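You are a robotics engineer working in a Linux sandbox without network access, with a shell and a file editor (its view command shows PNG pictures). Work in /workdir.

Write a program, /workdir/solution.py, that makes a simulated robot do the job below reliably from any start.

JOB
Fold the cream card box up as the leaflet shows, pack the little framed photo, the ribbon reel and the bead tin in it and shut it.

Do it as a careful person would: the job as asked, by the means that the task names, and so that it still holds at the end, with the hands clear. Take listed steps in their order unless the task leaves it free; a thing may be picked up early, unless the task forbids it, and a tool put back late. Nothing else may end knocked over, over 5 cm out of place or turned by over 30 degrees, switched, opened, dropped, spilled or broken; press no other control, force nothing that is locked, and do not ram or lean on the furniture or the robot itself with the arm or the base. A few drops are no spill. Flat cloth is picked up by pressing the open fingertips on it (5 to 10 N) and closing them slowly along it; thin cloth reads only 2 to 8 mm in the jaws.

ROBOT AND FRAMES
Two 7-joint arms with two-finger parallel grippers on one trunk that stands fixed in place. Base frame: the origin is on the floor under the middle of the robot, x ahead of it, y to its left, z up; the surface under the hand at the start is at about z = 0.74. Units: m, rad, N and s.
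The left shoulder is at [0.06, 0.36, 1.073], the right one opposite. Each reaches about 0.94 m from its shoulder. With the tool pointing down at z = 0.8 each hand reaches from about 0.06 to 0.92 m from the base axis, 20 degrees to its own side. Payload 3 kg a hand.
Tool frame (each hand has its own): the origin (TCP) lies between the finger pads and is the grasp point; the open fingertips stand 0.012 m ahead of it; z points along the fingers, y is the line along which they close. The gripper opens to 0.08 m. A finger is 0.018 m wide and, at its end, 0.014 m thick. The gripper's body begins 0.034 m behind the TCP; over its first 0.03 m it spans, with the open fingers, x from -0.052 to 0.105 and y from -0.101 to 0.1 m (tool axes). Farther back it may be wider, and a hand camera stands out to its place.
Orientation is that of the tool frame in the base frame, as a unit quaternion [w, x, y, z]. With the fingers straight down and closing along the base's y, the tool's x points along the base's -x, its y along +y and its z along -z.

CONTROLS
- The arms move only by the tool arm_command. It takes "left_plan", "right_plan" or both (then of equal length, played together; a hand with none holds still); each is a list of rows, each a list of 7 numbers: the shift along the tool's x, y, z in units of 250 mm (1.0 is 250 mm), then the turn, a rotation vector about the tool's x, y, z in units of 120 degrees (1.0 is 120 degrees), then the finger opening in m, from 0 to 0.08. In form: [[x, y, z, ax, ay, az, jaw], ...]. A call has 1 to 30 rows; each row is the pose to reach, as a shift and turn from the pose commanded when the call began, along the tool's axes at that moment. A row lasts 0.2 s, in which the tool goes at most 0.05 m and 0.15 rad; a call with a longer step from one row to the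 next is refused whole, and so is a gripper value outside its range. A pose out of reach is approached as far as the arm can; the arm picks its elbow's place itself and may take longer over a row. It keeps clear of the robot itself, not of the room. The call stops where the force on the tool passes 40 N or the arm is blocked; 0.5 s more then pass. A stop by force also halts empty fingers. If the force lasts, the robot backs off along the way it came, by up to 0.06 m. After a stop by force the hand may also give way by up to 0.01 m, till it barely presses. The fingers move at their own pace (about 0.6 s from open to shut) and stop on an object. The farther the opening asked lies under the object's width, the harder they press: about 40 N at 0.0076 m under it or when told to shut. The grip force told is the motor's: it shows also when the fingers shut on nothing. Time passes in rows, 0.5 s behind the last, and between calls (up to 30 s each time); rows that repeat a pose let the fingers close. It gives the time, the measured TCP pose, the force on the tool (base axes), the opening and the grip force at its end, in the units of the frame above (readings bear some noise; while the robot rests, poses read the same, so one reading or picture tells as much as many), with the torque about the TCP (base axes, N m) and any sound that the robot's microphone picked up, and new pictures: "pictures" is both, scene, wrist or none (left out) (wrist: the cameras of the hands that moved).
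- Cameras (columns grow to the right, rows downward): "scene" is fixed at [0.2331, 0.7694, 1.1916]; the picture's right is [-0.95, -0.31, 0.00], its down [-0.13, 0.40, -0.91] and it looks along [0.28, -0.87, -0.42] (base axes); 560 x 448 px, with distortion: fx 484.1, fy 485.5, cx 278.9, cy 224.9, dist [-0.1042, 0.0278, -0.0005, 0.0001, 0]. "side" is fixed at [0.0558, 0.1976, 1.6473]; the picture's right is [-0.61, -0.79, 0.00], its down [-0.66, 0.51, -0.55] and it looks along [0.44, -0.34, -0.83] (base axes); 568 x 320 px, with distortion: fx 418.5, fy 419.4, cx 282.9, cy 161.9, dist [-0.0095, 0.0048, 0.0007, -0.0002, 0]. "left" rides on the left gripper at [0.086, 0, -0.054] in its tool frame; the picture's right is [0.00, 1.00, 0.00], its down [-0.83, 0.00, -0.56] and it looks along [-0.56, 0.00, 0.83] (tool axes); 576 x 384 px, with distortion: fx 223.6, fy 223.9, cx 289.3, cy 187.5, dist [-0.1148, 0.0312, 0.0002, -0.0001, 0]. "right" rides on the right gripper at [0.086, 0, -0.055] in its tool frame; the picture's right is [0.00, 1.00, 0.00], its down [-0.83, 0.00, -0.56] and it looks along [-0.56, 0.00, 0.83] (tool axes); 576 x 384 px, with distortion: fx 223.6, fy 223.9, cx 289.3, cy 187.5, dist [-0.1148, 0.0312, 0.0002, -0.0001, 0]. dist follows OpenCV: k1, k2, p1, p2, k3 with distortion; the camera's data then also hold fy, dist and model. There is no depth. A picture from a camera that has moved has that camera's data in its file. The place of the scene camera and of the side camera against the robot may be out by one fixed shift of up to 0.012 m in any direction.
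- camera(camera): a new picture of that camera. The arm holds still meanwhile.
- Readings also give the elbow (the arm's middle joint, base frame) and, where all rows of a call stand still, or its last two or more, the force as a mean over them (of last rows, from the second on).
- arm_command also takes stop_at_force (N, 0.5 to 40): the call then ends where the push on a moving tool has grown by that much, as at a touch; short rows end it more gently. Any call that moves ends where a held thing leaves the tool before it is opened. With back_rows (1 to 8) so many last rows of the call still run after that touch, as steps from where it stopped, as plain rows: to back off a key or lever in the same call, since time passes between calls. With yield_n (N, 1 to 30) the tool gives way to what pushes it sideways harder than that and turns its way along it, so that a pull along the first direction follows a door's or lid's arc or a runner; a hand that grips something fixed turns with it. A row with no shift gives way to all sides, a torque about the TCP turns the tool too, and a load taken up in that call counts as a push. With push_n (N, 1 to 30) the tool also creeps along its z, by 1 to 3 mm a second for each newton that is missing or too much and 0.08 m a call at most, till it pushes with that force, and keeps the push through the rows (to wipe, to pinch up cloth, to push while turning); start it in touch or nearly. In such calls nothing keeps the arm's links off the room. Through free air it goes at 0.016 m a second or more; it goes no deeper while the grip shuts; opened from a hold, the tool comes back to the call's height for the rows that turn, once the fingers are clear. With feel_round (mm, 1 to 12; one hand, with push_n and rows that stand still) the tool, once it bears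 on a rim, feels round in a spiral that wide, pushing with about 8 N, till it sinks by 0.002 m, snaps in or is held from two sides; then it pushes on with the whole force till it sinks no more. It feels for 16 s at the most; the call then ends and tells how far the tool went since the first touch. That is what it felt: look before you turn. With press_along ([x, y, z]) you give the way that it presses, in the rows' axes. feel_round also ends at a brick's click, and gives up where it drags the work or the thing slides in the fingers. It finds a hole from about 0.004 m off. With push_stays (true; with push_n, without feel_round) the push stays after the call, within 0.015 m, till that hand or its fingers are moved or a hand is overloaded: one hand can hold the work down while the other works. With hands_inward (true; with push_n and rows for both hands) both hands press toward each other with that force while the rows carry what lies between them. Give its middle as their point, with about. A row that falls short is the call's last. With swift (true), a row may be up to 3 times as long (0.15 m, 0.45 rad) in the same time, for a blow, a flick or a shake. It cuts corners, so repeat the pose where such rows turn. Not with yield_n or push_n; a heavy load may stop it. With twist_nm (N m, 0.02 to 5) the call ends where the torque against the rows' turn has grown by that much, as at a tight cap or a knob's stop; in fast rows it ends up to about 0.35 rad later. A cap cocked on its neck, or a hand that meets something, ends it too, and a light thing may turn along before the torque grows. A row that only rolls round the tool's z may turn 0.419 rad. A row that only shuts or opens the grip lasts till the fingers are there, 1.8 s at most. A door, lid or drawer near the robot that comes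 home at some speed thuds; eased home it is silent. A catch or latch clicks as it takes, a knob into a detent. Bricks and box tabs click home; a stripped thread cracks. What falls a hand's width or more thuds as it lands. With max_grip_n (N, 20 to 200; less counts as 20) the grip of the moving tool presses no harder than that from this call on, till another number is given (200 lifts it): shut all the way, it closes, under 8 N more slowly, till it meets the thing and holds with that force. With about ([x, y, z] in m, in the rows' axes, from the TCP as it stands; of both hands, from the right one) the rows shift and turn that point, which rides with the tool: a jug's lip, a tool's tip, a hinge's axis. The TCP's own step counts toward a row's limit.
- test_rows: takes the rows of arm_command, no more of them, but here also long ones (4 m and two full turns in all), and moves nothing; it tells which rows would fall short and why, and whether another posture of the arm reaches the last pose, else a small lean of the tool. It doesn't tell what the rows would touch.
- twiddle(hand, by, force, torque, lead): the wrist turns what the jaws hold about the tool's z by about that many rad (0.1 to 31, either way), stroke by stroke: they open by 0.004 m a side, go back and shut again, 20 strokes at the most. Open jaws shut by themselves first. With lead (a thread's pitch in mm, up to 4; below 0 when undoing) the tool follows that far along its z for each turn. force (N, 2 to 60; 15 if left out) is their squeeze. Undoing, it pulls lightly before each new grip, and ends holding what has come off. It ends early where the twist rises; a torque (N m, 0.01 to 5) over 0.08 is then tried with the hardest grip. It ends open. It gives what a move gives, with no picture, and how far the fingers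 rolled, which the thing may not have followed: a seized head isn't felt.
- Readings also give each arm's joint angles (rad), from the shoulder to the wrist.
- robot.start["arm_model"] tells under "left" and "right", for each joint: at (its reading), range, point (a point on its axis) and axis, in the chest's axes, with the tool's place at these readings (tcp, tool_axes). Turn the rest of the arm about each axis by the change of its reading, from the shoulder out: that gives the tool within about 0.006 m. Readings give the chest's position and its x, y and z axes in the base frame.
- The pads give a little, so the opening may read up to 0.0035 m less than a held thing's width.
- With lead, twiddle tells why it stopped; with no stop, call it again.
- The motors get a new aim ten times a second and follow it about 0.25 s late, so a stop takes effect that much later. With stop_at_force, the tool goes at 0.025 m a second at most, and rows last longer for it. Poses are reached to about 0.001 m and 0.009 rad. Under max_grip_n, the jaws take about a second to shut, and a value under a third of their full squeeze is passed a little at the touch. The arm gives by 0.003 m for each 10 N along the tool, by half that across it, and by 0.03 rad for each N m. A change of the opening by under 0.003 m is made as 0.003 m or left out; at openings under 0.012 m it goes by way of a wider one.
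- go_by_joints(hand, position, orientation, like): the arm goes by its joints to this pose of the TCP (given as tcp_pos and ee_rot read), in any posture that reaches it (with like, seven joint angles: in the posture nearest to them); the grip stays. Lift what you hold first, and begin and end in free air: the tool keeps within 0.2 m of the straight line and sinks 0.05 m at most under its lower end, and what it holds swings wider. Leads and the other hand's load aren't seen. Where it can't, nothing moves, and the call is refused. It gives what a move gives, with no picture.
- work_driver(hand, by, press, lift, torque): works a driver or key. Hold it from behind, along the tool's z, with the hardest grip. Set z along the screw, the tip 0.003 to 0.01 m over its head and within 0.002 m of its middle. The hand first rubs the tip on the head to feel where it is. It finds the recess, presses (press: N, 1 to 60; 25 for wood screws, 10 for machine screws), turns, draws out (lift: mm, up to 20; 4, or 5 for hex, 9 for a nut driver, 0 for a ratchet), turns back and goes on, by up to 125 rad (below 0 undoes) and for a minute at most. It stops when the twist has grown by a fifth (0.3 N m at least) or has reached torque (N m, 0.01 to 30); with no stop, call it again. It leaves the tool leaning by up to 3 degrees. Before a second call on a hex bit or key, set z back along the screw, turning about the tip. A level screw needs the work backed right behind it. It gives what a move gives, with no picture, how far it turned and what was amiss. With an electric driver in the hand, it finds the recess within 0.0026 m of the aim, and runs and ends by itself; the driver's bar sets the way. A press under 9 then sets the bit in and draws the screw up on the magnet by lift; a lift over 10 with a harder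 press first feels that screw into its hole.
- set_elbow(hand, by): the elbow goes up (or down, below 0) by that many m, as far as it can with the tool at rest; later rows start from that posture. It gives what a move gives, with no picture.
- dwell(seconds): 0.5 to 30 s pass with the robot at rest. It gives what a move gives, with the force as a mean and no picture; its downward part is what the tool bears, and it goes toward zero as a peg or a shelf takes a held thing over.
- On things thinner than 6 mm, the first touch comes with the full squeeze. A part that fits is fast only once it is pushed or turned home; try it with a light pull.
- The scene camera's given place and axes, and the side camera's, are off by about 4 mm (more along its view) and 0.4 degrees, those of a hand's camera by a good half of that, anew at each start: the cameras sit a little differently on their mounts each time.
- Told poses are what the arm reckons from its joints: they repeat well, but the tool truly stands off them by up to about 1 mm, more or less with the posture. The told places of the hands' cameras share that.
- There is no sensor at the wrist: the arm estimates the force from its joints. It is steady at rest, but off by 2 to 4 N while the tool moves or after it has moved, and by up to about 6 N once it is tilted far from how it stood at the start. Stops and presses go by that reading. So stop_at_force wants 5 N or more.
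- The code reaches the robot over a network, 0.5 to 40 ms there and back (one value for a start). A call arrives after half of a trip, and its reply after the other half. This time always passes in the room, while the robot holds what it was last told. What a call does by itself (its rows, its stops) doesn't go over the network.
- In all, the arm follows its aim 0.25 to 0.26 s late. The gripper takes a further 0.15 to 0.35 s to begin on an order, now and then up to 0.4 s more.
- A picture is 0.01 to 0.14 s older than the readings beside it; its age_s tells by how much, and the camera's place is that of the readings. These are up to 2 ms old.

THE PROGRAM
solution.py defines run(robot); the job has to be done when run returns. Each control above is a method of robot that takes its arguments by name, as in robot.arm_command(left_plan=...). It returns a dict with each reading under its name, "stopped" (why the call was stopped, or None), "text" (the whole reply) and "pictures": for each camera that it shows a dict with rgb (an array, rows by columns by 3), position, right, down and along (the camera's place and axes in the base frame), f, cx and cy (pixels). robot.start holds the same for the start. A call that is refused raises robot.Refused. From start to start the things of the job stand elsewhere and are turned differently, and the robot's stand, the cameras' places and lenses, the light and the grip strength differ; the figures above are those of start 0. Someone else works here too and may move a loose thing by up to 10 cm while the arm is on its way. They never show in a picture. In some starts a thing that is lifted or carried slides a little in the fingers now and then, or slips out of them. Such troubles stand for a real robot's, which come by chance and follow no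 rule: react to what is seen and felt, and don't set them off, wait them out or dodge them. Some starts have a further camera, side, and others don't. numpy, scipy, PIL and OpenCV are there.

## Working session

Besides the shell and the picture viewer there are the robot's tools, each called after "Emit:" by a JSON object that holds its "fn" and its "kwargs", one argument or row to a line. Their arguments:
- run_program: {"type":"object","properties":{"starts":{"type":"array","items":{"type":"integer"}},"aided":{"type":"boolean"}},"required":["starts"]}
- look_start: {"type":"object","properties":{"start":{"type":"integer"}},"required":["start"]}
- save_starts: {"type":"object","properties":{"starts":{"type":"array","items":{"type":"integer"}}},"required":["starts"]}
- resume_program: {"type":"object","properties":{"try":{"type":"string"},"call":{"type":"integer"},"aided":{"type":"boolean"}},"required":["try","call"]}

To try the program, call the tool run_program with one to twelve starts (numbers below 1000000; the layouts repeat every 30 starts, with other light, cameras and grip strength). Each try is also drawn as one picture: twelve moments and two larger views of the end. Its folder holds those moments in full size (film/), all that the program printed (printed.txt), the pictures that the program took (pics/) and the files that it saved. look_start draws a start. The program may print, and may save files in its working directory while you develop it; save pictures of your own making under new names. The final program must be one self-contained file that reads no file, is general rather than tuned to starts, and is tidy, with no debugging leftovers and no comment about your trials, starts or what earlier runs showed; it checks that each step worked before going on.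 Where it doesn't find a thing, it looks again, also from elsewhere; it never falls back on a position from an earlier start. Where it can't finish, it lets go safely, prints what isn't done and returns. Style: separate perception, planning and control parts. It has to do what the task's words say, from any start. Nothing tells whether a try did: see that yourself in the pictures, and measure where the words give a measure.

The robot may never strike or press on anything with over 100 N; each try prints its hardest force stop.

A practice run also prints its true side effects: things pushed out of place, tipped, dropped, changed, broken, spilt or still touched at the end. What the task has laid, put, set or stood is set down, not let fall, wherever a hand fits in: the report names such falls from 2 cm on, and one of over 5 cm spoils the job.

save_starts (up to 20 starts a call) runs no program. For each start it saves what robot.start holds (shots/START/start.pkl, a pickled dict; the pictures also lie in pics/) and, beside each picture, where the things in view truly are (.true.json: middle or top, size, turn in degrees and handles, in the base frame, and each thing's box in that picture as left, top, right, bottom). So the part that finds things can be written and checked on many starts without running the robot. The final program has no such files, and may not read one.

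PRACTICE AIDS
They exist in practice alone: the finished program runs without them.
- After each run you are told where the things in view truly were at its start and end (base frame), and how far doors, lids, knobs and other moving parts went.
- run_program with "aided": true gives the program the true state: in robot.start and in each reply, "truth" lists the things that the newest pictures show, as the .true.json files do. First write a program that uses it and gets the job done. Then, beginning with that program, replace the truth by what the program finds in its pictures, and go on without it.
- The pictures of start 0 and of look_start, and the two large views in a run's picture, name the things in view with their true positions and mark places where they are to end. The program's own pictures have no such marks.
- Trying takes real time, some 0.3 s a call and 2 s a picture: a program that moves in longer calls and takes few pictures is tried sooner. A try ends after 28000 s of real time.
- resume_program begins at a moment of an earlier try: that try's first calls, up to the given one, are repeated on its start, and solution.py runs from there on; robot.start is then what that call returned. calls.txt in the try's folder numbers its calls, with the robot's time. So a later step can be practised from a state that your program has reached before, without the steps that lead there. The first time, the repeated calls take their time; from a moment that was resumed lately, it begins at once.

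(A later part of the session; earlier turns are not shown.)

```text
truly, parts that move: cream card box left lid wing turns from 90 (shut) to 0 (open) degrees: 0 at the start, 0 to 0.2 on the way, 0.2 at the end; cream card box lid flap turns from 90 (shut) to 0 (open) degrees: 0 at the start, 0 to 0.1 on the way, 0.1 at the end; cream card box lid turns from 90 (shut) to 0 (open) degrees: 0 at the start, 0 to 0.1 on the way, 0 at the end; cream card box left front ear turns from 90 (shut) to 0 (open) degrees: -0 at the start, -26.3 to 158.9 on the way, 94.4 at the end; cream card box left back ear turns from 90 (shut) to 0 (open) degrees: 0 at the start, -26.2 to 155.1 on the way, 91.7 at the end; cream card box inner wall turns from 90 (shut) to 0 (open) degrees: 0 at the start, 0 to 0.3 on the way, 0.2 at the end; cream card box back wall turns from 90 (shut) to 0 (open) degrees: -0 at the start, -0.2 to -0 on the way, -0 at the end; cream card box wall top turns from 90 (shut) to 0 (open) degrees: -0 at the start, -0.3 to -0 on the way, -0.2 at the end
Trying to fold the near front ear: the arms would touch each other or the wall.
Trying to fold the near front ear: the arms would touch each other or the wall.
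Giving up: the arms would touch each other or the wall. Not done: fold the near front ear, fold the far front ear, true the sides, roll and lock the front wall, fold the

start 38: the program ran to its end; ended at 1218 s after 613 calls; force stops 0; side effects: none; picture: runs/082_start38/film.png
truly, at the start (base frame, m): cream card box middle [0.543, 0.101, 0.741], turned 168.0 degrees; little framed photo middle [0.593, 0.353, 0.748], turned -87.0 degrees; cream card box inside top [0.543, 0.1, 0.743], turned 168.0 degrees; ribbon reel middle [0.447, 0.344, 0.749], turned -88.0 degrees; bead tin middle [0.542, -0.287, 0.749], turned -96.0 degrees; cream card box right front ear middle [0.457, 0.223, 0.741], turned to -0.0 degrees (shut 90.0, open 0.0); cream card box inner wall middle [0.574, 0.249, 0.741], turned to 0.0 degrees (shut 90.0, open 0.0); cream card box wall top middle [0.569, 0.224, 0.741], turned to -0.0 degrees (shut 90.0, open 0.0); cream card box front wall middle [0.563, 0.198, 0.741], turned to -0.0 degrees (shut 90.0, open 0.0); cream card box right side middle [0.436, 0.123, 0.741], turned to 0.0 degrees (shut 90.0, open 0.0); gift box leaflet middle [0.806, -0.06, 0.873], turned -105.0 degrees; cream card box left lid wing middle [0.601, -0.111, 0.741], turned to 0.0 degrees (shut 90.0, open 0.0); cream card box left front ear middle [0.671, 0.179, 0.741], turned to -0.0 degrees (shut 90.0, open 0.0); cream card box lid middle [0.504, -0.088, 0.741], turned to 0.0 degrees (shut 90.0, open 0.0); cream card box left back ear middle [0.63, -0.017, 0.741], turned to 0.0 degrees (shut 90.0, open 0.0); cream card box lid flap middle [0.486, -0.176, 0.741], turned to 0.0 degrees (shut 90.0, open 0.0)
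truly, at the end (base frame, m): cream card box middle [0.498, 0.164, 0.741], turned -178.0 degrees; little framed photo middle [0.531, 0.179, 0.751], turned -178.0 degrees; cream card box inside top [0.498, 0.162, 0.743], turned -178.0 degrees; ribbon reel middle [0.474, 0.125, 0.752], turned -171.0 degrees; bead tin middle [0.463, 0.188, 0.752], turned -87.0 degrees; cream card box wall top middle [0.495, 0.237, 0.787], turned to 86.6 degrees (shut 90.0, open 0.0); cream card box front wall middle [0.495, 0.241, 0.764], turned to 89.4 degrees (shut 90.0, open 0.0); cream card box inner wall middle [0.495, 0.233, 0.765], turned to 92.5 degrees (shut 90.0, open 0.0); cream card box lid flap middle [0.496, 0.229, 0.764], turned to 85.4 degrees (shut 90.0, open 0.0); cream card box right front ear middle [0.437, 0.235, 0.764], turned to 89.6 degrees (shut 90.0, open 0.0); cream card box left front ear middle [0.553, 0.239, 0.764], turned to 89.6 degrees (shut 90.0, open 0.0); cream card box back wall middle [0.501, 0.086, 0.764], turned to 87.3 degrees (shut 90.0, open 0.0); cream card box right back ear middle [0.44, 0.088, 0.764], turned to 89.6 degrees (shut 90.0, open 0.0); cream card box left back ear middle [0.562, 0.093, 0.764], turned to 89.5 degrees (shut 90.0, open 0.0); cream card box lid middle [0.498, 0.157, 0.784], turned to 94.3 degrees (shut 90.0, open 0.0); cream card box right lid wing middle [0.417, 0.156, 0.767], turned to 93.3 degrees (shut 90.0, open 0.0)
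truly, parts that move: cream card box right front ear turns from 90 (shut) to 0 (open) degrees: -0 at the start, -28.8 to 157.6 on the way, 89.6 at the end; cream card box inner wall turns from 90 (shut) to 0 (open) degrees: 0 at the start, 0 to 105.5 on the way, 92.5 at the end; cream card box wall top turns from 90 (shut) to 0 (open) degrees: -0 at the start, -0.3 to 97.5 on the way, 86.6 at the end; cream card box front wall turns from 90 (shut) to 0 (open) degrees: -0 at the start, -0.1 to 90.7 on the way, 89.4 at the end; cream card box right side turns from 90 (shut) to 0 (open) degrees: 0 at the start, 0 to 146.8 on the way, 89.4 at the end; cream card box left lid wing turns from 90 (shut) to 0 (open) degrees: 0 at the start, 0 to 156.7 on the way, 92.6 at the end; cream card box left front ear turns from 90 (shut) to 0 (open) degrees: -0 at the start, -23.3 to 153.7 on the way, 89.6 at the end; cream card box lid turns from 90 (shut) to 0 (open) degrees: 0 at the start, -0.7 to 94.3 on the way, 94.3 at the end
The box is folded, packed and shut.

start 25: the program ran to its end; ended at 708 s after 300 calls; force stops 1, the hardest at 40 N; side effects: none; picture: runs/082_start25/film.png
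truly, at the start (base frame, m): cream card box middle [0.712, 0.019, 0.741], turned -167.0 degrees; little framed photo middle [0.789, 0.295, 0.748], turned -106.0 degrees; cream card box inside top [0.712, 0.017, 0.743], turned -167.0 degrees; ribbon reel middle [0.661, 0.241, 0.749], turned -60.0 degrees; bead tin middle [0.693, -0.351, 0.749], turned -86.0 degrees; cream card box right lid wing middle [0.658, -0.194, 0.741], turned to 0.0 degrees (shut 90.0, open 0.0); cream card box right back ear middle [0.627, -0.101, 0.741], turned to 0.0 degrees (shut 90.0, open 0.0); cream card box lid middle [0.754, -0.169, 0.741], turned to 0.0 degrees (shut 90.0, open 0.0); cream card box right side middle [0.606, -0.005, 0.741], turned to 0.0 degrees (shut 90.0, open 0.0); cream card box inner wall middle [0.679, 0.166, 0.741], turned to 0.0 degrees (shut 90.0, open 0.0); cream card box lid flap middle [0.774, -0.257, 0.741], turned to 0.0 degrees (shut 90.0, open 0.0); cream card box back wall middle [0.734, -0.078, 0.741], turned to -0.0 degrees (shut 90.0, open 0.0); cream card box right front ear middle [0.583, 0.095, 0.741], turned to -0.0 degrees (shut 90.0, open 0.0); cream card box wall top middle [0.685, 0.141, 0.741], turned to -0.0 degrees (shut 90.0, open 0.0); cream card box front wall middle [0.69, 0.116, 0.741], turned to -0.0 degrees (shut 90.0, open 0.0); cardboard base middle [0.661, -0.485, 0.745], turned 74.0 degrees
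truly, at the end (base frame, m): cream card box middle [0.581, 0.023, 0.791], turned -178.0 degrees; little framed photo middle [0.789, 0.295, 0.748], turned -106.0 degrees; cream card box inside top [0.581, 0.021, 0.791], turned -178.0 degrees; ribbon reel middle [0.659, 0.298, 0.749], turned -60.0 degrees; bead tin middle [0.693, -0.351, 0.749], turned -86.0 degrees; cream card box wall top middle [0.58, 0.049, 0.874], turned to 88.7 degrees (shut 90.0, open 0.0); cream card box inner wall middle [0.58, 0.061, 0.854], turned to 90.4 degrees (shut 90.0, open 0.0); cream card box front wall middle [0.58, 0.066, 0.859], turned to 89.3 degrees (shut 90.0, open 0.0); cream card box right front ear middle [0.522, 0.062, 0.857], turned to 89.6 degrees (shut 90.0, open 0.0); cream card box left front ear middle [0.638, 0.065, 0.857], turned to 89.6 degrees (shut 90.0, open 0.0); cream card box left side middle [0.668, 0.011, 0.809], turned to 89.5 degrees (shut 90.0, open 0.0); cream card box right side middle [0.495, 0.005, 0.809], turned to 89.3 degrees (shut 90.0, open 0.0); cream card box right back ear middle [0.522, -0.049, 0.761], turned to 91.4 degrees (shut 90.0, open 0.0); cream card box left back ear middle [0.645, -0.046, 0.76], turned to 88.2 degrees (shut 90.0, open 0.0); cream card box back wall middle [0.584, -0.058, 0.742], turned to 40.7 degrees (shut 90.0, open 0.0); cream card box right lid wing middle [0.506, -0.157, 0.759], turned to 93.4 degrees (shut 90.0, open 0.0)
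truly, parts that move: cream card box right lid wing turns from 90 (shut) to 0 (open) degrees: 0 at the start, 0 to 157.1 on the way, 93.4 at the end; cream card box right back ear turns from 90 (shut) to 0 (open) degrees: 0 at the start, -13.2 to 156.5 on the way, 91.4 at the end; cream card box lid turns from 90 (shut) to 0 (open) degrees: 0 at the start, -0.1 to 0.2 on the way, -0 at the end; cream card box right side turns from 90 (shut) to 0 (open) degrees: 0 at the start, 0 to 140.8 on the way, 89.3 at the end; cream card box inner wall turns from 90 (shut) to 0 (open) degrees: 0 at the start, 0 to 107 on the way, 90.4 at the end; cream card box lid flap turns from 90 (shut) to 0 (open) degrees: 0 at the start, 0 to 0.2 on the way, 0.2 at the end; cream card box back wall turns from 90 (shut) to 0 (open) degrees: -0 at the start, -0.1 to 41.4 on the way, 40.7 at the end; cream card box right front ear turns from 90 (shut) to 0 (open) degrees: -0 at the start, -13.2 to 159 on the way, 89.6 at the end
Giving up: stopped in row 2 (left hand): the force on the tool passed its limit at 40 N (the readings are from after the stop); the commanded pose is now the measured one

start 31: the program ran to its end; ended at 935 s after 450 calls; force stops 0; side effects: none; picture: runs/082_start31/film.png
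truly, at the start (base frame, m): cream card box middle [0.676, 0.089, 0.741], turned 173.0 degrees; little framed photo middle [0.755, 0.33, 0.748], turned -103.0 degrees; cream card box inside top [0.676, 0.087, 0.743], turned 173.0 degrees; ribbon reel middle [0.641, 0.355, 0.749], turned -68.0 degrees; bead tin middle [0.67, -0.274, 0.749], turned -80.0 degrees; cream card box lid flap middle [0.641, -0.192, 0.741], turned to 0.0 degrees (shut 90.0, open 0.0); cream card box right front ear middle [0.58, 0.204, 0.741], turned to -0.0 degrees (shut 90.0, open 0.0); cream card box lid middle [0.652, -0.103, 0.741], turned to 0.0 degrees (shut 90.0, open 0.0); cream card box left lid wing middle [0.75, -0.118, 0.741], turned to 0.0 degrees (shut 90.0, open 0.0); cream card box inner wall middle [0.695, 0.238, 0.741], turned to 0.0 degrees (shut 90.0, open 0.0); cream card box wall top middle [0.691, 0.213, 0.741], turned to -0.0 degrees (shut 90.0, open 0.0); cream card box right lid wing middle [0.553, -0.093, 0.741], turned to 0.0 degrees (shut 90.0, open 0.0); cream card box front wall middle [0.688, 0.188, 0.741], turned to -0.0 degrees (shut 90.0, open 0.0); cream card box right side middle [0.568, 0.103, 0.741], turned to 0.0 degrees (shut 90.0, open 0.0); cream card box back wall middle [0.664, -0.009, 0.741], turned to -0.0 degrees (shut 90.0, open 0.0); cream card box left back ear middle [0.772, -0.022, 0.741], turned to 0.0 degrees (shut 90.0, open 0.0)
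truly, at the end (base frame, m): cream card box middle [0.579, 0.043, 0.741], turned -179.0 degrees; little framed photo middle [0.607, 0.059, 0.751], turned -179.0 degrees; cream card box inside top [0.579, 0.041, 0.743], turned -179.0 degrees; ribbon reel middle [0.557, 0.007, 0.752], turned -98.0 degrees; bead tin middle [0.542, 0.068, 0.752], turned -89.0 degrees; cream card box wall top middle [0.578, 0.116, 0.787], turned to 87.0 degrees (shut 90.0, open 0.0); cream card box front wall middle [0.578, 0.119, 0.764], turned to 89.4 degrees (shut 90.0, open 0.0); cream card box inner wall middle [0.578, 0.112, 0.765], turned to 92.1 degrees (shut 90.0, open 0.0); cream card box lid flap middle [0.578, 0.108, 0.763], turned to 85.0 degrees (shut 90.0, open 0.0); cream card box right front ear middle [0.52, 0.115, 0.764], turned to 89.6 degrees (shut 90.0, open 0.0); cream card box left front ear middle [0.636, 0.117, 0.764], turned to 89.6 degrees (shut 90.0, open 0.0); cream card box back wall middle [0.58, -0.035, 0.764], turned to 87.3 degrees (shut 90.0, open 0.0); cream card box right back ear middle [0.519, -0.032, 0.764], turned to 89.4 degrees (shut 90.0, open 0.0); cream card box left back ear middle [0.641, -0.03, 0.764], turned to 89.4 degrees (shut 90.0, open 0.0); cream card box lid middle [0.579, 0.035, 0.784], turned to 94.6 degrees (shut 90.0, open 0.0); cream card box right lid wing middle [0.498, 0.036, 0.767], turned to 93.5 degrees (shut 90.0, open 0.0)
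truly, parts that move: cream card box lid flap turns from 90 (shut) to 0 (open) degrees: 0 at the start, 0 to 98.8 on the way, 85 at the end; cream card box right front ear turns from 90 (shut) to 0 (open) degrees: -0 at the start, -27.5 to 155.3 on the way, 89.6 at the end; cream card box lid turns from 90 (shut) to 0 (open) degrees: 0 at the start, -0.8 to 94.6 on the way, 94.6 at the end; cream card box left lid wing turns from 90 (shut) to 0 (open) degrees: 0 at the start, 0 to 157.2 on the way, 92.8 at the end; cream card box inner wall turns from 90 (shut) to 0 (open) degrees: 0 at the start, 0 to 101.6 on the way, 92.1 at the end; cream card box wall top turns from 90 (shut) to 0 (open) degrees: -0 at the start, -0.2 to 97.6 on the way, 87 at the end; cream card box right lid wing turns from 90 (shut) to 0 (open) degrees: 0 at the start, 0 to 158.3 on the way, 93.5 at the end; cream card box front wall turns from 90 (shut) to 0 (open) degrees: -0 at the start, -0.1 to 90.7 on the way, 89.4 at the end
The box is folded, packed and shut.

start 32: the program ran to its end; ended at 886 s after 425 calls; force stops 0; side effects: none; picture: runs/082_start32/film.png
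truly, at the start (base frame, m): cream card box middle [0.609, -0.003, 0.741], turned 153.0 degrees; little framed photo middle [0.708, 0.222, 0.748], turned -86.0 degrees; cream card box inside top [0.608, -0.004, 0.743], turned 153.0 degrees; ribbon reel middle [0.562, 0.257, 0.749], turned -70.0 degrees; bead tin middle [0.6, -0.403, 0.749], turned -76.0 degrees; cream card box left lid wing middle [0.607, -0.222, 0.741], turned to 0.0 degrees (shut 90.0, open 0.0); cream card box lid middle [0.52, -0.174, 0.741], turned to -0.0 degrees (shut 90.0, open 0.0); cream card box left back ear middle [0.66, -0.14, 0.741], turned to 0.0 degrees (shut 90.0, open 0.0); cream card box back wall middle [0.563, -0.091, 0.741], turned to -0.0 degrees (shut 90.0, open 0.0); cream card box lid flap middle [0.479, -0.254, 0.741], turned to 0.0 degrees (shut 90.0, open 0.0); cream card box right lid wing middle [0.431, -0.131, 0.741], turned to 0.0 degrees (shut 90.0, open 0.0); cream card box left side middle [0.706, -0.053, 0.741], turned to 0.0 degrees (shut 90.0, open 0.0); cream card box right back ear middle [0.467, -0.04, 0.741], turned to 0.0 degrees (shut 90.0, open 0.0); cream card box right front ear middle [0.559, 0.138, 0.741], turned to -0.0 degrees (shut 90.0, open 0.0); cream card box inner wall middle [0.678, 0.131, 0.741], turned to 0.0 degrees (shut 90.0, open 0.0); cream card box right side middle [0.512, 0.048, 0.741], turned to 0.0 degrees (shut 90.0, open 0.0)
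truly, at the end (base frame, m): cream card box middle [0.55, 0.003, 0.741], turned -179.0 degrees; little framed photo middle [0.58, 0.022, 0.751], turned -179.0 degrees; cream card box inside top [0.55, 0.002, 0.743], turned -179.0 degrees; ribbon reel middle [0.527, -0.032, 0.752], turned -98.0 degrees; bead tin middle [0.512, 0.03, 0.752], turned -89.0 degrees; cream card box wall top middle [0.55, 0.077, 0.787], turned to 88.3 degrees (shut 90.0, open 0.0); cream card box front wall middle [0.549, 0.08, 0.764], turned to 89.3 degrees (shut 90.0, open 0.0); cream card box inner wall middle [0.55, 0.073, 0.765], turned to 90.8 degrees (shut 90.0, open 0.0); cream card box lid flap middle [0.55, 0.068, 0.762], turned to 84.6 degrees (shut 90.0, open 0.0); cream card box right front ear middle [0.491, 0.076, 0.764], turned to 89.6 degrees (shut 90.0, open 0.0); cream card box left front ear middle [0.608, 0.077, 0.764], turned to 89.6 degrees (shut 90.0, open 0.0); cream card box back wall middle [0.551, -0.074, 0.764], turned to 87.4 degrees (shut 90.0, open 0.0); cream card box right back ear middle [0.49, -0.071, 0.764], turned to 89.4 degrees (shut 90.0, open 0.0); cream card box left back ear middle [0.612, -0.069, 0.764], turned to 89.4 degrees (shut 90.0, open 0.0); cream card box lid middle [0.55, -0.004, 0.784], turned to 95.0 degrees (shut 90.0, open 0.0); cream card box right lid wing middle [0.469, -0.003, 0.766], turned to 92.7 degrees (shut 90.0, open 0.0)
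truly, parts that move: cream card box left lid wing turns from 90 (shut) to 0 (open) degrees: 0 at the start, 0 to 158.5 on the way, 93.4 at the end; cream card box lid turns from 90 (shut) to 0 (open) degrees: -0 at the start, -0.8 to 95 on the way, 95 at the end; cream card box left back ear turns from 90 (shut) to 0 (open) degrees: 0 at the start, -24.6 to 154 on the way, 89.4 at the end; cream card box back wall turns from 90 (shut) to 0 (open) degrees: -0 at the start, -0.1 to 90.6 on the way, 87.4 at the end; cream card box lid flap turns from 90 (shut) to 0 (open) degrees: 0 at the start, 0 to 100.2 on the way, 84.6 at the end; cream card box right lid wing turns from 90 (shut) to 0 (open) degrees: 0 at the start, 0 to 157.1 on the way, 92.7 at the end; cream card box left side turns from 90 (shut) to 0 (open) degrees: 0 at the start, 0 to 144.9 on the way, 89.6 at the end; cream card box right back ear turns from 90 (shut) to 0 (open) degrees: 0 at the start, -27.9 to 158.1 on the way, 89.4 at the end
The box is folded, packed and shut.

start 33: the program ran to its end; ended at 784 s after 362 calls; force stops 0; side effects: none; picture: runs/082_start33/film.png
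truly, at the start (base frame, m): cream card box middle [0.627, 0.125, 0.741], turned 175.0 degrees; little framed photo middle [0.738, 0.387, 0.748], turned -107.0 degrees; cream card box inside top [0.627, 0.123, 0.743], turned 175.0 degrees; ribbon reel middle [0.593, 0.349, 0.749], turned -89.0 degrees; bead tin middle [0.646, -0.232, 0.749], turned -72.0 degrees; cream card box left lid wing middle [0.71, -0.078, 0.741], turned to 0.0 degrees (shut 90.0, open 0.0); cream card box lid middle [0.611, -0.067, 0.741], turned to 0.0 degrees (shut 90.0, open 0.0); cream card box lid flap middle [0.604, -0.157, 0.741], turned to 0.0 degrees (shut 90.0, open 0.0); cream card box right front ear middle [0.527, 0.235, 0.741], turned to -0.0 degrees (shut 90.0, open 0.0); cream card box inner wall middle [0.639, 0.275, 0.741], turned to 0.0 degrees (shut 90.0, open 0.0); cream card box wall top middle [0.637, 0.25, 0.741], turned to -0.0 degrees (shut 90.0, open 0.0); cream card box front wall middle [0.635, 0.224, 0.741], turned to -0.0 degrees (shut 90.0, open 0.0); cream card box left back ear middle [0.727, 0.018, 0.741], turned to 0.0 degrees (shut 90.0, open 0.0); cream card box back wall middle [0.619, 0.026, 0.741], turned to -0.0 degrees (shut 90.0, open 0.0); cream card box right lid wing middle [0.512, -0.062, 0.741], turned to 0.0 degrees (shut 90.0, open 0.0); cream card box right side middle [0.518, 0.134, 0.741], turned to 0.0 degrees (shut 90.0, open 0.0)
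truly, at the end (base frame, m): cream card box middle [0.55, 0.063, 0.741], turned -179.0 degrees; little framed photo middle [0.738, 0.387, 0.748], turned -107.0 degrees; cream card box inside top [0.55, 0.062, 0.743], turned -179.0 degrees; ribbon reel middle [0.593, 0.349, 0.749], turned -89.0 degrees; bead tin middle [0.7, -0.256, 0.749], turned -73.0 degrees; cream card box lid flap middle [0.554, -0.149, 0.886], turned to 57.3 degrees (shut 90.0, open 0.0); cream card box lid middle [0.553, -0.1, 0.82], turned to 0.2 degrees (shut 90.0, open 0.0); cream card box wall top middle [0.549, 0.137, 0.787], turned to 88.5 degrees (shut 90.0, open 0.0); cream card box right lid wing middle [0.472, -0.092, 0.834], turned to 94.0 degrees (shut 90.0, open 0.0); cream card box left lid wing middle [0.634, -0.089, 0.834], turned to 93.2 degrees (shut 90.0, open 0.0); cream card box front wall middle [0.549, 0.14, 0.764], turned to 89.3 degrees (shut 90.0, open 0.0); cream card box inner wall middle [0.549, 0.133, 0.765], turned to 90.6 degrees (shut 90.0, open 0.0); cream card box left front ear middle [0.607, 0.138, 0.764], turned to 89.6 degrees (shut 90.0, open 0.0); cream card box right front ear middle [0.491, 0.136, 0.764], turned to 89.6 degrees (shut 90.0, open 0.0); cream card box left side middle [0.637, 0.065, 0.764], turned to 89.1 degrees (shut 90.0, open 0.0); cream card box right side middle [0.463, 0.062, 0.764], turned to 89.1 degrees (shut 90.0, open 0.0)
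truly, parts that move: cream card box left lid wing turns from 90 (shut) to 0 (open) degrees: 0 at the start, 0 to 156.8 on the way, 93.2 at the end; cream card box lid turns from 90 (shut) to 0 (open) degrees: 0 at the start, -0.3 to 0.2 on the way, 0.2 at the end; cream card box lid flap turns from 90 (shut) to 0 (open) degrees: 0 at the start, 0 to 98.8 on the way, 57.3 at the end; cream card box right front ear turns from 90 (shut) to 0 (open) degrees: -0 at the start, -27.9 to 159.3 on the way, 89.6 at the end; cream card box inner wall turns from 90 (shut) to 0 (open) degrees: 0 at the start, 0 to 107.7 on the way, 90.6 at the end; cream card box wall top turns from 90 (shut) to 0 (open) degrees: -0 at the start, -0.2 to 97.6 on the way, 88.5 at the end; cream card box front wall turns from 90 (shut) to 0 (open) degrees: -0 at the start, -0.1 to 90.7 on the way, 89.3 at the end; cream card box left back ear turns from 90 (shut) to 0 (open) degrees: 0 at the start, -23.6 to 155.5 on the way, 91.1 at the end
Trying to set the tray down: the fingers missed the wall of the box.
Giving up: the box was not found. Not done: set the tray down, pack the little framed photo, pack the ribbon reel, pack the bead tin, shut the lid.

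start 34: the program ran to its end; ended at 966 s after 462 calls; force stops 0; side effects: none; picture: runs/082_start34/film.png
truly, at the start (base frame, m): cream card box middle [0.609, 0.097, 0.741], turned 167.0 degrees; little framed photo middle [0.737, 0.326, 0.748], turned -92.0 degrees; cream card box inside top [0.608, 0.096, 0.743], turned 167.0 degrees; ribbon reel middle [0.576, 0.332, 0.749], turned -89.0 degrees; bead tin middle [0.612, -0.283, 0.749], turned -105.0 degrees; cream card box left lid wing middle [0.661, -0.116, 0.741], turned to 0.0 degrees (shut 90.0, open 0.0); cream card box lid flap middle [0.544, -0.178, 0.741], turned to 0.0 degrees (shut 90.0, open 0.0); cream card box lid middle [0.565, -0.091, 0.741], turned to 0.0 degrees (shut 90.0, open 0.0); cream card box inner wall middle [0.643, 0.244, 0.741], turned to 0.0 degrees (shut 90.0, open 0.0); cream card box wall top middle [0.637, 0.219, 0.741], turned to -0.0 degrees (shut 90.0, open 0.0); cream card box right front ear middle [0.526, 0.221, 0.741], turned to -0.0 degrees (shut 90.0, open 0.0); cream card box front wall middle [0.631, 0.194, 0.741], turned to -0.0 degrees (shut 90.0, open 0.0); cream card box left back ear middle [0.692, -0.024, 0.741], turned to 0.0 degrees (shut 90.0, open 0.0); cream card box back wall middle [0.586, 0.001, 0.741], turned to -0.0 degrees (shut 90.0, open 0.0); cream card box right lid wing middle [0.468, -0.071, 0.741], turned to 0.0 degrees (shut 90.0, open 0.0); cardboard base middle [0.67, -0.413, 0.745], turned 93.0 degrees
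truly, at the end (base frame, m): cream card box middle [0.545, 0.057, 0.741], turned -178.0 degrees; little framed photo middle [0.579, 0.075, 0.751], turned 180.0 degrees; cream card box inside top [0.545, 0.056, 0.743], turned -178.0 degrees; ribbon reel middle [0.522, 0.02, 0.752], turned -118.0 degrees; bead tin middle [0.508, 0.084, 0.752], turned -88.0 degrees; cream card box wall top middle [0.542, 0.131, 0.787], turned to 88.7 degrees (shut 90.0, open 0.0); cream card box front wall middle [0.542, 0.134, 0.764], turned to 89.3 degrees (shut 90.0, open 0.0); cream card box inner wall middle [0.542, 0.127, 0.765], turned to 90.4 degrees (shut 90.0, open 0.0); cream card box lid flap middle [0.542, 0.123, 0.763], turned to 85.0 degrees (shut 90.0, open 0.0); cream card box right front ear middle [0.484, 0.129, 0.764], turned to 89.6 degrees (shut 90.0, open 0.0); cream card box left front ear middle [0.6, 0.133, 0.764], turned to 89.6 degrees (shut 90.0, open 0.0); cream card box back wall middle [0.548, -0.02, 0.764], turned to 87.3 degrees (shut 90.0, open 0.0); cream card box right back ear middle [0.486, -0.018, 0.764], turned to 89.5 degrees (shut 90.0, open 0.0); cream card box left back ear middle [0.609, -0.014, 0.764], turned to 89.4 degrees (shut 90.0, open 0.0); cream card box lid middle [0.545, 0.05, 0.784], turned to 94.6 degrees (shut 90.0, open 0.0); cream card box right lid wing middle [0.464, 0.05, 0.767], turned to 92.7 degrees (shut 90.0, open 0.0)
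truly, parts that move: cream card box left lid wing turns from 90 (shut) to 0 (open) degrees: 0 at the start, 0 to 158.1 on the way, 93.4 at the end; cream card box lid flap turns from 90 (shut) to 0 (open) degrees: 0 at the start, 0 to 101.1 on the way, 85 at the end; cream card box lid turns from 90 (shut) to 0 (open) degrees: 0 at the start, -0.8 to 94.6 on the way, 94.6 at the end; cream card box inner wall turns from 90 (shut) to 0 (open) degrees: 0 at the start, 0 to 100.1 on the way, 90.4 at the end; cream card box wall top turns from 90 (shut) to 0 (open) degrees: -0 at the start, -0.1 to 97.7 on the way, 88.7 at the end; cream card box right front ear turns from 90 (shut) to 0 (open) degrees: -0 at the start, -27.9 to 150.8 on the way, 89.6 at the end; cream card box front wall turns from 90 (shut) to 0 (open) degrees: -0 at the start, -0.1 to 90.7 on the way, 89.3 at the end; cream card box left back ear turns from 90 (shut) to 0 (open) degrees: 0 at the start, -26.3 to 154.9 on the way, 89.4 at the end
Trying to pack the bead tin: the fingers do not get down beside the bead tin.
The box is folded, packed and shut.

start 36: the program ran to its end; ended at 1021 s after 490 calls; force stops 1, the hardest at 40 N; side effects: none; picture: runs/082_start36/film.png
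truly, at the start (base frame, m): cream card box middle [0.535, -0.015, 0.741], turned 177.0 degrees; little framed photo middle [0.599, 0.239, 0.748], turned -127.0 degrees; cream card box inside top [0.535, -0.016, 0.743], turned 177.0 degrees; ribbon reel middle [0.501, 0.258, 0.749], turned -103.0 degrees; bead tin middle [0.53, -0.399, 0.749], turned -87.0 degrees; cream card box left lid wing middle [0.623, -0.216, 0.741], turned to 0.0 degrees (shut 90.0, open 0.0); cream card box lid middle [0.525, -0.208, 0.741], turned to 0.0 degrees (shut 90.0, open 0.0); cream card box lid flap middle [0.52, -0.297, 0.741], turned to 0.0 degrees (shut 90.0, open 0.0); cream card box left back ear middle [0.639, -0.119, 0.741], turned to 0.0 degrees (shut 90.0, open 0.0); cream card box inner wall middle [0.544, 0.136, 0.741], turned to 0.0 degrees (shut 90.0, open 0.0); cream card box back wall middle [0.53, -0.114, 0.741], turned to -0.0 degrees (shut 90.0, open 0.0); cream card box wall top middle [0.542, 0.11, 0.741], turned to -0.0 degrees (shut 90.0, open 0.0); cream card box right lid wing middle [0.425, -0.205, 0.741], turned to 0.0 degrees (shut 90.0, open 0.0); cream card box front wall middle [0.541, 0.084, 0.741], turned to -0.0 degrees (shut 90.0, open 0.0); cream card box left front ear middle [0.65, 0.081, 0.741], turned to -0.0 degrees (shut 90.0, open 0.0); cream card box right back ear middle [0.421, -0.107, 0.741], turned to 0.0 degrees (shut 90.0, open 0.0)
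truly, at the end (base frame, m): cream card box middle [0.509, 0.005, 0.741], turned -178.0 degrees; little framed photo middle [0.542, 0.023, 0.751], turned -178.0 degrees; cream card box inside top [0.509, 0.003, 0.743], turned -178.0 degrees; ribbon reel middle [0.486, -0.032, 0.752], turned -130.0 degrees; bead tin middle [0.471, 0.031, 0.752], turned -88.0 degrees; cream card box wall top middle [0.506, 0.079, 0.787], turned to 86.8 degrees (shut 90.0, open 0.0); cream card box front wall middle [0.506, 0.082, 0.764], turned to 89.3 degrees (shut 90.0, open 0.0); cream card box inner wall middle [0.506, 0.075, 0.765], turned to 92.3 degrees (shut 90.0, open 0.0); cream card box lid flap middle [0.507, 0.07, 0.766], turned to 85.9 degrees (shut 90.0, open 0.0); cream card box right front ear middle [0.448, 0.076, 0.764], turned to 89.6 degrees (shut 90.0, open 0.0); cream card box left front ear middle [0.564, 0.08, 0.764], turned to 89.6 degrees (shut 90.0, open 0.0); cream card box back wall middle [0.511, -0.073, 0.764], turned to 87.3 degrees (shut 90.0, open 0.0); cream card box right back ear middle [0.45, -0.07, 0.764], turned to 89.4 degrees (shut 90.0, open 0.0); cream card box left back ear middle [0.573, -0.066, 0.764], turned to 89.4 degrees (shut 90.0, open 0.0); cream card box lid middle [0.509, -0.002, 0.785], turned to 93.7 degrees (shut 90.0, open 0.0); cream card box right lid wing middle [0.428, -0.002, 0.768], turned to 94.6 degrees (shut 90.0, open 0.0)
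truly, parts that move: cream card box left lid wing turns from 90 (shut) to 0 (open) degrees: 0 at the start, 0 to 157.7 on the way, 93.2 at the end; cream card box lid turns from 90 (shut) to 0 (open) degrees: 0 at the start, -0.7 to 93.7 on the way, 93.7 at the end; cream card box lid flap turns from 90 (shut) to 0 (open) degrees: 0 at the start, 0 to 102.5 on the way, 85.9 at the end; cream card box left back ear turns from 90 (shut) to 0 (open) degrees: 0 at the start, -26 to 157.5 on the way, 89.4 at the end; cream card box inner wall turns from 90 (shut) to 0 (open) degrees: 0 at the start, 0 to 109.3 on the way, 92.3 at the end; cream card box back wall turns from 90 (shut) to 0 (open) degrees: -0 at the start, -0 to 90.6 on the way, 87.3 at the end; cream card box wall top turns from 90 (shut) to 0 (open) degrees: -0 at the start, -0.2 to 98.2 on the way, 86.8 at the end; cream card box right lid wing turns from 90 (shut) to 0 (open) degrees: 0 at the start, 0 to 160.1 on the way, 94.6 at the end
Trying to fold the near wing: stopped in row 2 (left hand): the force on the tool passed its limit at 40 N (the readings are from after the stop); the commanded pose is n
The box is folded, packed and shut.
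```

```bash
cd /workdir && python3 dev/dig.py 082 | cut -c1-260
```

```text
082_start25 FAIL t=645 n=12 share 0.52/0.70
  s TROUBLE at 5 ['run:1599', 'survey:1218', 'overlook:1179', 'fly:1094', 'check_apart:1011']
  s Looking for the box: the arms would touch each other or the wall.
  s TROUBLE at 10 ['run:1599', 'survey:1218', 'overlook:1179', 'fly:1094', 'check_apart:1011']
  s Looking for the box: the arms would touch each other or the wall.
  s TROUBLE at 27 ['run:1599', 'survey:1214', 'overlook:1179', 'fly:1094', 'check_apart:1011']
  s Looking for the box: the arms would touch each other or the wall.
  s 44: share 0.55
  s1 86: RFe=-12/-1 RBe=-12/-1
  s2 103: share 0.58
  s6 201: LFe=79/94
  s8 258: LFe=79/90
  s9 275: share 0.52
  s10 ! 297 stopped in row 2 (left hand): the force on the tool passed its limit at 40 N (the readings are from after the stop); the commanded pose is now t
  s10 TROUBLE at 297 ['inspect:1229', 'watch:1174', 'travel:1164', 'move:1056', 'move_both:1052']
  s10 Giving up: stopped in row 2 (left hand): the force on the tool passed its limit at 40 N (the readings are from after the stop); the commanded pose is 
082_start31 DONE t=935 n=20 share 0.57/0.90
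  s TROUBLE at 6 ['run:1599', 'survey:1218', 'overlook:1179', 'fly:1094', 'check_apart:1011']
  s Looking for the box: the arms would touch each other or the wall.
  s12 348: share 0.57 Fl=67/58
  s17 450: photo->[607  59 751]? tin->[542  68 752]?
082_start32 DONE t=886 n=19 share 0.52/0.89
  s TROUBLE at 5 ['run:1599', 'survey:1218', 'overlook:1179', 'fly:1094', 'check_apart:1011']
  s Looking for the box: the arms would touch each other or the wall.
  s12 323: share 0.52 Fl=69/58
  s17 425: photo->[580  22 751]? tin->[512  30 752]?
082_start33 FAIL t=747 n=15 share 0.54/0.88
  s TROUBLE at 6 ['run:1599', 'survey:1218', 'overlook:1179', 'fly:1094', 'check_apart:1011']
  s Looking for the box: the arms would touch each other or the wall.
  s12 343: share 0.54 Fl=90/57
  s13 TROUBLE at 350 ['run:1722', 'run:1603', 'carry_out:1586', 'set_tray_down:1498', 'take_handle:1316']
  s13 follow failed 357 (54, 0.25)
  s13 follow failed 362 (156, 0.43)
  s13 TROUBLE at 362 ['<module>:74', 'run:1722', 'run:1603', 'carry_out:1591', 'inspect:1234']
  s13 Giving up: the box was not found. Not done: set the tray down, pack the little framed photo, pack the ribbon reel, pack the bead tin, shut the lid.
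082_start34 DONE t=966 n=21 share 0.51/0.84
  s TROUBLE at 6 ['run:1599', 'survey:1218', 'overlook:1179', 'fly:1094', 'check_apart:1011']
  s Looking for the box: the arms would touch each other or the wall.
  s9 257: share 0.56
  s10 286: share 0.58
  s11 313: share 0.57
  s12 342: share 0.51 Fl=72/59
  s16 417: tin->[511  79 752]e8
  s16 ! 426 stopped in row 10 (left hand): the force on the tool changed by as much as was asked; the commanded pose now lies on the row's line, as far alon
  s16 TROUBLE at 426 ['pack:1522', 'pick:1285', 'feel:1061', 'move:1056', 'move_both:1052']
  s16 TROUBLE at 426 ['run:1722', 'run:1603', 'carry_out:1586', 'pack:1522', 'pick:1286']
  s17 462: photo->[579  75 751]? reel->[522  20 752]? tin->[508  84 752]?
082_start36 DONE t=1021 n=22 share 0.71/0.88
  s10 ! 292 stopped in row 2 (left hand): the force on the tool passed its limit at 40 N (the readings are from after the stop); the commanded pose is now t
  s10 TROUBLE at 292 ['carry_out:1586', 'fold_wing:1488', 'fold_over:1381', 'move:1056', 'move_both:1052']
  s10 301: Rw=22/29
  s17 490: photo->[542  23 751]? tin->[471  31 752]?
082_start38 DONE t=1218 n=29 share 0.75/0.90
  s TROUBLE at 6 ['run:1599', 'survey:1218', 'overlook:1179', 'fly:1094', 'check_apart:1011']
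  s Looking for the box: the arms would touch each other or the wall.
  s8 ! 348 stopped in row 24 (left hand): the held thing left the tool; the commanded pose is now the measured one
  s16 567: tin->[464 186 752]e7
  s17 613: photo->[531 179 751]? tin->[463 188 752]?
082_start39 DONE t=990 n=22 share 0.6/0.89
  s TROUBLE at 5 ['run:1599', 'survey:1218', 'overlook:1179', 'fly:1094', 'check_apart:1011']
  s Looking for the box: the arms would touch each other or the wall.
  s8 ! 236 stopped in row 15 (left hand): the held thing left the tool; the commanded pose is now the measured one
  s8 ! 237 stopped in row 4 (left hand): the held thing left the tool; the commanded pose is now the measured one
  s8 ! 238 stopped in row 5 (left hand): the held thing left the tool; the commanded pose is now the measured one
  s12 378: Fl=70/59
  s17 480: photo->[509  81 751]? tin->[439  89 752]?
082_start43 FAIL t=438 n=10 share 0.84/0.87
  s TROUBLE at 6 ['run:1599', 'survey:1218', 'overlook:1179', 'fly:1094', 'check_apart:1011']
  s Looking for the box: the arms would touch each other or the wall.
  s5 TROUBLE at 153 ['carry_out:1586', 'fold_ear:1411', 'move:1056', 'move_both:1034', 'check_apart:1011']
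  s5 TROUBLE at 153 ['let_go:1187', 'free:1204', 'move:1056', 'move_both:1034', 'check_apart:1011']
  s5 Freeing the right hand: the arms would touch each other or the wall.
  s5 179: LFe=0/92
  s5 TROUBLE at 189 ['carry_out:1586', 'fold_ear:1411', 'move:1056', 'move_both:1034', 'check_apart:1011']
  s5 TROUBLE at 189 ['let_go:1187', 'free:1204', 'move:1056', 'move_both:1034', 'check_apart:1011']
  s5 Freeing the right hand: the arms would touch each other or the wall.
  s5 TROUBLE at 209 ['watch:1174', 'travel:1164', 'move:1056', 'move_both:1034', 'check_apart:1011']
  s5 Giving up: the arms would touch each other or the wall. Not done: fold the near front ear, fold the far front ear, true the sides, roll and lock the f
  s5 TROUBLE at 209 ['let_go:1187', 'free:1204', 'move:1056', 'move_both:1034', 'check_apart:1011']
  s5 Freeing the right hand: the arms would touch each other or the wall.
082_start53 FAIL t=598 n=14 share 0.79/0.91
  s TROUBLE at 6 ['run:1599', 'survey:1218', 'overlook:1179', 'fly:1094', 'check_apart:1011']
  s Looking for the box: the arms would touch each other or the wall.
  s3 ! 108 stopped in row 5 (left hand): the force on the tool passed its limit at 40 N (the readings are from after the stop); the commanded pose is now t
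  s3 TROUBLE at 108 ['carry_out:1586', 'fold_ear:1403', 'hold_down:1354', 'move:1056', 'move_both:1052']
  s10 ! 305 stopped in row 2 (left hand): the force on the tool passed its limit at 40 N (the readings are from after the stop); the commanded pose is now t
  s10 TROUBLE at 305 ['inspect:1229', 'watch:1174', 'travel:1164', 'move:1056', 'move_both:1052']
  s10 Giving up: stopped in row 2 (left hand): the force on the tool passed its limit at 40 N (the readings are from after the stop); the commanded pose is 
  s10 TROUBLE at 305 ['let_go:1187', 'free:1204', 'move:1056', 'move_both:1034', 'check_apart:1011']
  s10 Freeing the right hand: the arms would touch each other or the wall.
```

```bash
cd /workdir && cat dev/p/d_ctrl.py
```

```text
# ======================================================================================
# Control
# ======================================================================================

ELBOW_SWING = {'left': 30, 'right': 38}
EASY_JOINTS = vec(-0.9, 0.7, 1.3, 2.3, -1.0, 0.9, -0.7)


class Arm:
    """Kinematics of one arm (joints in rad), and balls that fill its links."""

    def __init__(self, model, chest, chest_axes):
        axes, chest = np.array(chest_axes).T, np.array(chest) * 1000
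        self.rest, self.limits = np.array(model['at']), np.array(model['range'])
        self.points = np.array(model['point']) @ axes.T * 1000 + chest
        self.hinges = np.array(model['axis']) @ axes.T
        self.hinges /= np.linalg.norm(self.hinges, axis=1, keepdims=True)
        self.tcp, self.tool = axes @ model['tcp'] * 1000 + chest, axes @ np.array(model['tool_axes']).T
        shoulder, upper, elbow, wrist = self.points[[0, 2, 3, 5]]
        forward = self.hinges[4] * np.sign(self.hinges[4] @ (wrist - elbow))
        balls = [(2, upper, 65), (3, elbow, 70), (2, (shoulder + upper) / 2, 65), (5, wrist, 52),
                 (5, (wrist + self.tcp - self.tool[:, 2] * 227) / 2, 47)]
        balls += [(4, wrist + self.hinges[5] * side - forward * back, radius) for side, back, radius in (
            (82, 0, 50), (85, 60, 40), (80, 110, 35), (50, 160, 40), (0, 220, 60), (0, 280, 60))]
        balls += [(5, self.tcp - self.tool[:, 2] * back, 46) for back in (245, 207, 170)]
        hand = [(0, 0, -130, 45), (60, 0, -130, 28), (88, 0, -55, 22), (-35, 0, -66, 19)]
        hand += [(0, y, z, 32) for y in (-72, -36, 0, 36, 72) for z in (-62, -90)]
        balls += [(6, self.tcp + self.tool @ ball[:3], ball[3]) for ball in hand]
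        self.links, self.middles, self.radii = (np.array(column) for column in zip(*balls))

    def frames(self, joints):
        turns, shifts = [np.eye(3)], [np.zeros(3)]
        for turn, point in zip(Rotation.from_rotvec(self.hinges * (joints - self.rest)[:, None]).as_matrix(), self.points):
            shifts.append(shifts[-1] + turns[-1] @ (point - turn @ point))
            turns.append(turns[-1] @ turn)
        return np.array(turns[1:]), np.array(shifts[1:])

    def balls(self, joints):
        turns, shifts = self.frames(joints)
        return np.einsum('nij,nj->ni', turns[self.links], self.middles) + shifts[self.links]

    def linearised(self, joints):
        """The tool's place and axes, its Jacobian (m, rad), and the places of the joints."""
        turns, shifts = self.frames(joints)
        tcp, hinges = turns[6] @ self.tcp + shifts[6], np.einsum('nij,nj->ni', turns, self.hinges)
        points = np.einsum('nij,nj->ni', turns, self.points) + shifts
        return tcp, turns[6] @ self.tool, np.r_[np.cross(hinges, tcp - points).T / 1000, hinges.T], points

    def follow(self, joints, pose):
        """The joints after a short step to a pose by the least motion."""
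        for _ in range(3):
            tcp, axes, jacobian, _ = self.linearised(joints)
            miss = np.r_[(pose.position - tcp) / 1000, Rotation.from_matrix(pose.axes @ axes.T).as_rotvec()]
            joints = joints + jacobian.T @ np.linalg.solve(jacobian @ jacobian.T + 1e-5 * np.eye(6), miss)
        return joints

    def ease(self, joints):
        """1 or more in an easy posture, 0 at a joint's end or where the arm loses a way to move."""
        spare = min((joints - self.limits[:, 0]).min(), (self.limits[:, 1] - joints).min())
        return min(spare / 0.25, np.linalg.svd(self.linearised(joints)[2], compute_uv=False)[-1] / 0.1)

    def swing(self, joints):
        """How far the elbow is swung outward from straight up, about the line from shoulder to wrist."""
        shoulder, elbow, wrist = self.linearised(joints)[3][[0, 3, 5]]
        line = (wrist - shoulder) / np.linalg.norm(wrist - shoulder)
        up = Z - line * line[2]
        out = np.cross(up, line) * np.sign(shoulder[1])
        return np.degrees(np.arctan2((elbow - shoulder) @ out, (elbow - shoulder) @ up))

    def swung(self, joints, pose, swing):
        for _ in range(60):
            miss = swing - self.swing(joints)
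            if abs(miss) < 0.5:
                break
            idle = np.linalg.svd(self.linearised(joints)[2])[2][-1]
            rate = (self.swing(joints + idle * 1e-3) - self.swing(joints)) / 1e-3
            joints = self.follow(joints + idle * np.clip(miss / rate, -0.15, 0.15), pose)
        return joints


def turn_between(a, b):
    return Rotation.from_matrix(a.T @ b).as_rotvec()


def attitude(hand, axes):
    """Tool axes as a lean and a bearing of the camera; the bearing never passes the wrist's dead zone."""
    pivot = np.cross(-Z, axes[:, 2])
    lean = pivot / (np.linalg.norm(pivot) + 1e-12) * np.arctan2(np.linalg.norm(pivot), -axes[2, 2])
    x, y, _ = Rotation.from_rotvec(-lean).apply(axes[:, 0])
    side = 1 if hand == 'left' else -1
    return np.r_[np.degrees(lean), side * (wrap(side * np.degrees(np.arctan2(y, x)) - 99) + 99)]


def in_steps(hand, start, way, step, turn):
    rows = []
    for goal in way:
        a, b = attitude(hand, start.axes), attitude(hand, goal.axes)
        angle = 0.6 * np.linalg.norm((b - a)[:3]) + 0.75 * np.linalg.norm(b - a)
        count = int(max(np.linalg.norm(goal.position - start.position) / step, angle / turn) - 1e-6) + 1
        for t in np.arange(1, count + 1) / count:
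            *lean, bearing = a + (b - a) * t
            axes = Rotation.from_rotvec(np.radians(lean)).as_matrix() @ tool(vec(*heading(bearing), 0))
            rows.append(Pose(start.position + (goal.position - start.position) * t, axes, goal.jaw))
        start = goal
    return rows


class Hands:
    """Moves the two hands through poses, keeps the arms apart, and takes their cameras' pictures."""

    def __init__(self, robot):
        self.robot, self.state, self.clicks = robot, dict(robot.start), 0
        self.arms = {hand: Arm(self.state['arm_model'][hand], self.state['chest position'], self.state['chest axes'])
                     for hand in HANDS}
        self.aim = {hand: self.measured(hand) for hand in HANDS}
        self.cameras = {hand: Camera() for hand in HANDS}
        self.wall = -600.0                # how far to the right the room is known to be free

    def call(self, control, **arguments):
        try:
            reply = getattr(self.robot, control)(**arguments)
        except self.robot.Refused as refusal:
            raise Trouble(f'{control} was refused: {refusal}')
        self.state.update(reply)
        self.clicks += sum(line.count('click') for line in reply['text'].splitlines() if line.startswith('heard'))
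        return reply

    def measured(self, hand):
        w, x, y, z = self.state[hand + '_ee_rot']
        return Pose(np.array(self.state[hand + '_tcp_pos']) * 1000, Rotation.from_quat((x, y, z, w)).as_matrix(),
                    float(np.clip(self.state[hand + '_width'] * 1000, 0, OPEN)))

    def force(self, hand):
        return np.array(self.state[hand + '_contact_force'])

    def joints(self):
        return {hand: np.array(self.state[hand + '_joint angles']) for hand in HANDS}

    def gap(self, joints):
        left, right = (self.arms[hand].balls(joints[hand]) for hand in HANDS)
        radii = self.arms['left'].radii[:, None] + self.arms['right'].radii
        return (np.linalg.norm(left[:, None] - right, axis=2) - radii).min()

    def clearance(self, joints):
        """The least gap between the arms, or between the right arm and the wall less a margin."""
        arm = self.arms['right']
        return min(self.gap(joints), (arm.balls(joints['right'])[:, 1] - arm.radii).min() - self.wall - 12)

    def foresee(self, rows, joints):
        """The joints of both arms after each row."""
        course = []
        for poses in zip(*rows.values()):
            joints = {**joints, **{hand: self.arms[hand].follow(joints[hand], pose) for hand, pose in zip(rows, poses)}}
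            course.append(joints)
        return course

    def check_apart(self, course):
        if min(map(self.clearance, course)) < min(-4.0, self.clearance(self.joints()) - 2):
            raise Trouble('the arms would touch each other or the wall')

    def plan(self, hand, rows):
        start = self.aim[hand]
        return [[*map(float, (row.position - start.position) @ start.axes / 250),
                 *map(float, np.degrees(turn_between(start.axes, row.axes)) / 120),
                 float(np.clip(row.jaw, 0, OPEN)) / 1000] for row in rows]

    def move_both(self, ways, step=45.0, turn=6.3, trim=False, touch=None, sliding=False):
        """Plays a way of poses for one hand or each.

        With trim the way ends in free air, and what the hand is then off is allowed for in later moves.
        With touch it is given up at a push of so many newtons. With sliding, card may slip from the jaws."""
        rows = {hand: in_steps(hand, self.aim[hand], way, step, turn) for hand, way in ways.items()}
        count = max(map(len, rows.values()))
        rows = {hand: way + way[-1:] * (count - len(way)) for hand, way in rows.items()}
        done = 0
        while done < count:
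            end = done + 1
            while end < min(count, done + 30) and all(
                    np.linalg.norm(turn_between(self.aim[hand].axes, rows[hand][end].axes)) < 2 for hand in rows):
                end += 1
            part = {hand: way[done:end] for hand, way in rows.items()}
            self.check_apart(self.foresee(part, self.joints()))
            reply = self.call('arm_command', pictures='none', **({'stop_at_force': touch} if touch else {}),
                              **{hand + '_plan': self.plan(hand, way) for hand, way in part.items()})
            slip = re.search(r'row (\d+).*held thing left', reply['stopped'] or '')
            short = False
            for hand, way in part.items():
                goal, now = way[-1], self.measured(hand)
                miss, twist = now.position - goal.position, turn_between(goal.axes, now.axes)
                if reply['stopped'] or hand + ' hand out of reach' in reply['text']:
                    goal = now._replace(jaw=goal.jaw)
                    short |= np.linalg.norm(miss) > 6 or np.linalg.norm(twist) > 0.08
                elif trim and end == count:
                    share = max(0.4, 1 - 0.7 / (np.linalg.norm(miss) + 1e-6))
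                    goal = Pose(goal.position + share * miss, goal.axes @ Rotation.from_rotvec(0.3 * twist).as_matrix(), goal.jaw)
                self.aim[hand] = goal
            if sliding and slip:
                end = done + int(slip[1])
            elif reply['stopped'] or short:
                raise Trouble(reply['stopped'] or 'a pose is out of reach')
            done = end

    def move(self, hand, way, **options):
        self.move_both({hand: list(way)}, **options)

    def feel(self, hand, goal, force):
        """Goes slowly to a goal, but stops at a touch of this force; tells whether there was one."""
        try:
            self.move(hand, [goal], step=5, touch=force)
        except Trouble:
            return True
        return False

    def grip(self, hand, jaw):
        """Opens or shuts the jaws where they are, and gives the width they come to."""
        self.move(hand, [self.aim[hand]._replace(jaw=jaw)] * 5, sliding=True)
        return self.measured(hand).jaw

    def wait(self, seconds):
        self.call('dwell', seconds=seconds)

    def posture(self, hand, pose, way):
        """The joints for a pose from which the way that follows is easy and clear of the other arm."""
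        arm, usual = self.arms[hand], EASY_JOINTS
        for row in in_steps(hand, Pose(*arm.linearised(usual)[:2], 0), [pose], 120, 25):
            usual = arm.swung(arm.follow(usual, row), row, ELBOW_SWING[hand])
        rows, options = {hand: in_steps(hand, pose, [pose, *way], 45, 12)}, []
        for change in (0, 10, -10, 20, -20, 30, -30, -40, -50):
            joints = arm.swung(usual, pose, ELBOW_SWING[hand] + change)
            course = self.foresee(rows, {**self.joints(), hand: joints})
            score = min(min(1, arm.ease(j[hand]), (self.clearance(j) + 2) / 12) for j in course)
            options.append((score - abs(change) / 300, joints))
            if score == 1:
                break
        return max(options, key=lambda option: option[0])[1]

    def fly(self, hand, goal, way=()):
        """Goes through free air by the joints, into a good posture for the way that follows."""
        joints, now = self.posture(hand, goal, way), self.joints()
        if abs(joints - now[hand]).max() < 0.15:
            return
        self.check_apart([{**now, hand: now[hand] + (joints - now[hand]) * t} for t in np.linspace(0.1, 1, 10)])
        x, y, z, w = Rotation.from_matrix(goal.axes).as_quat().tolist()
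        reply = self.call('go_by_joints', hand=hand, position=(goal.position / 1000).tolist(), orientation=[w, x, y, z],
                          like=joints.tolist())
        self.aim[hand] = self.measured(hand)._replace(jaw=self.aim[hand].jaw)
        if reply['stopped']:
            raise Trouble(reply['stopped'])

    def solids(self, hand):
        """The two fingers and the gripper's body, each as the corners of a convex solid."""
        pose = self.measured(hand)
        finger = [(pose.jaw / 2 + y, z) for y, z in ((-2, 14), (15, 14), (-2, -14), (6, -40), (34, -34))]
        solids = [[(x, s * y, z) for x in (-12, 12) for y, z in finger] for s in (1, -1)]
        solids.append(list(itertools.product((-33, 33), (-110, 110), (-33, -60))))
        return [np.array(solid) @ pose.axes.T + pose.position for solid in solids]

    def view(self, hand):
        other = HANDS[hand == 'left']
        picture = self.call('camera', camera=hand)['pictures'][hand]
        balls = zip(self.arms[other].balls(self.joints()[other]), self.arms[other].radii + 14)
        return View(picture, self.cameras[hand], self.solids(hand) + self.solids(other)[:2], balls)
```

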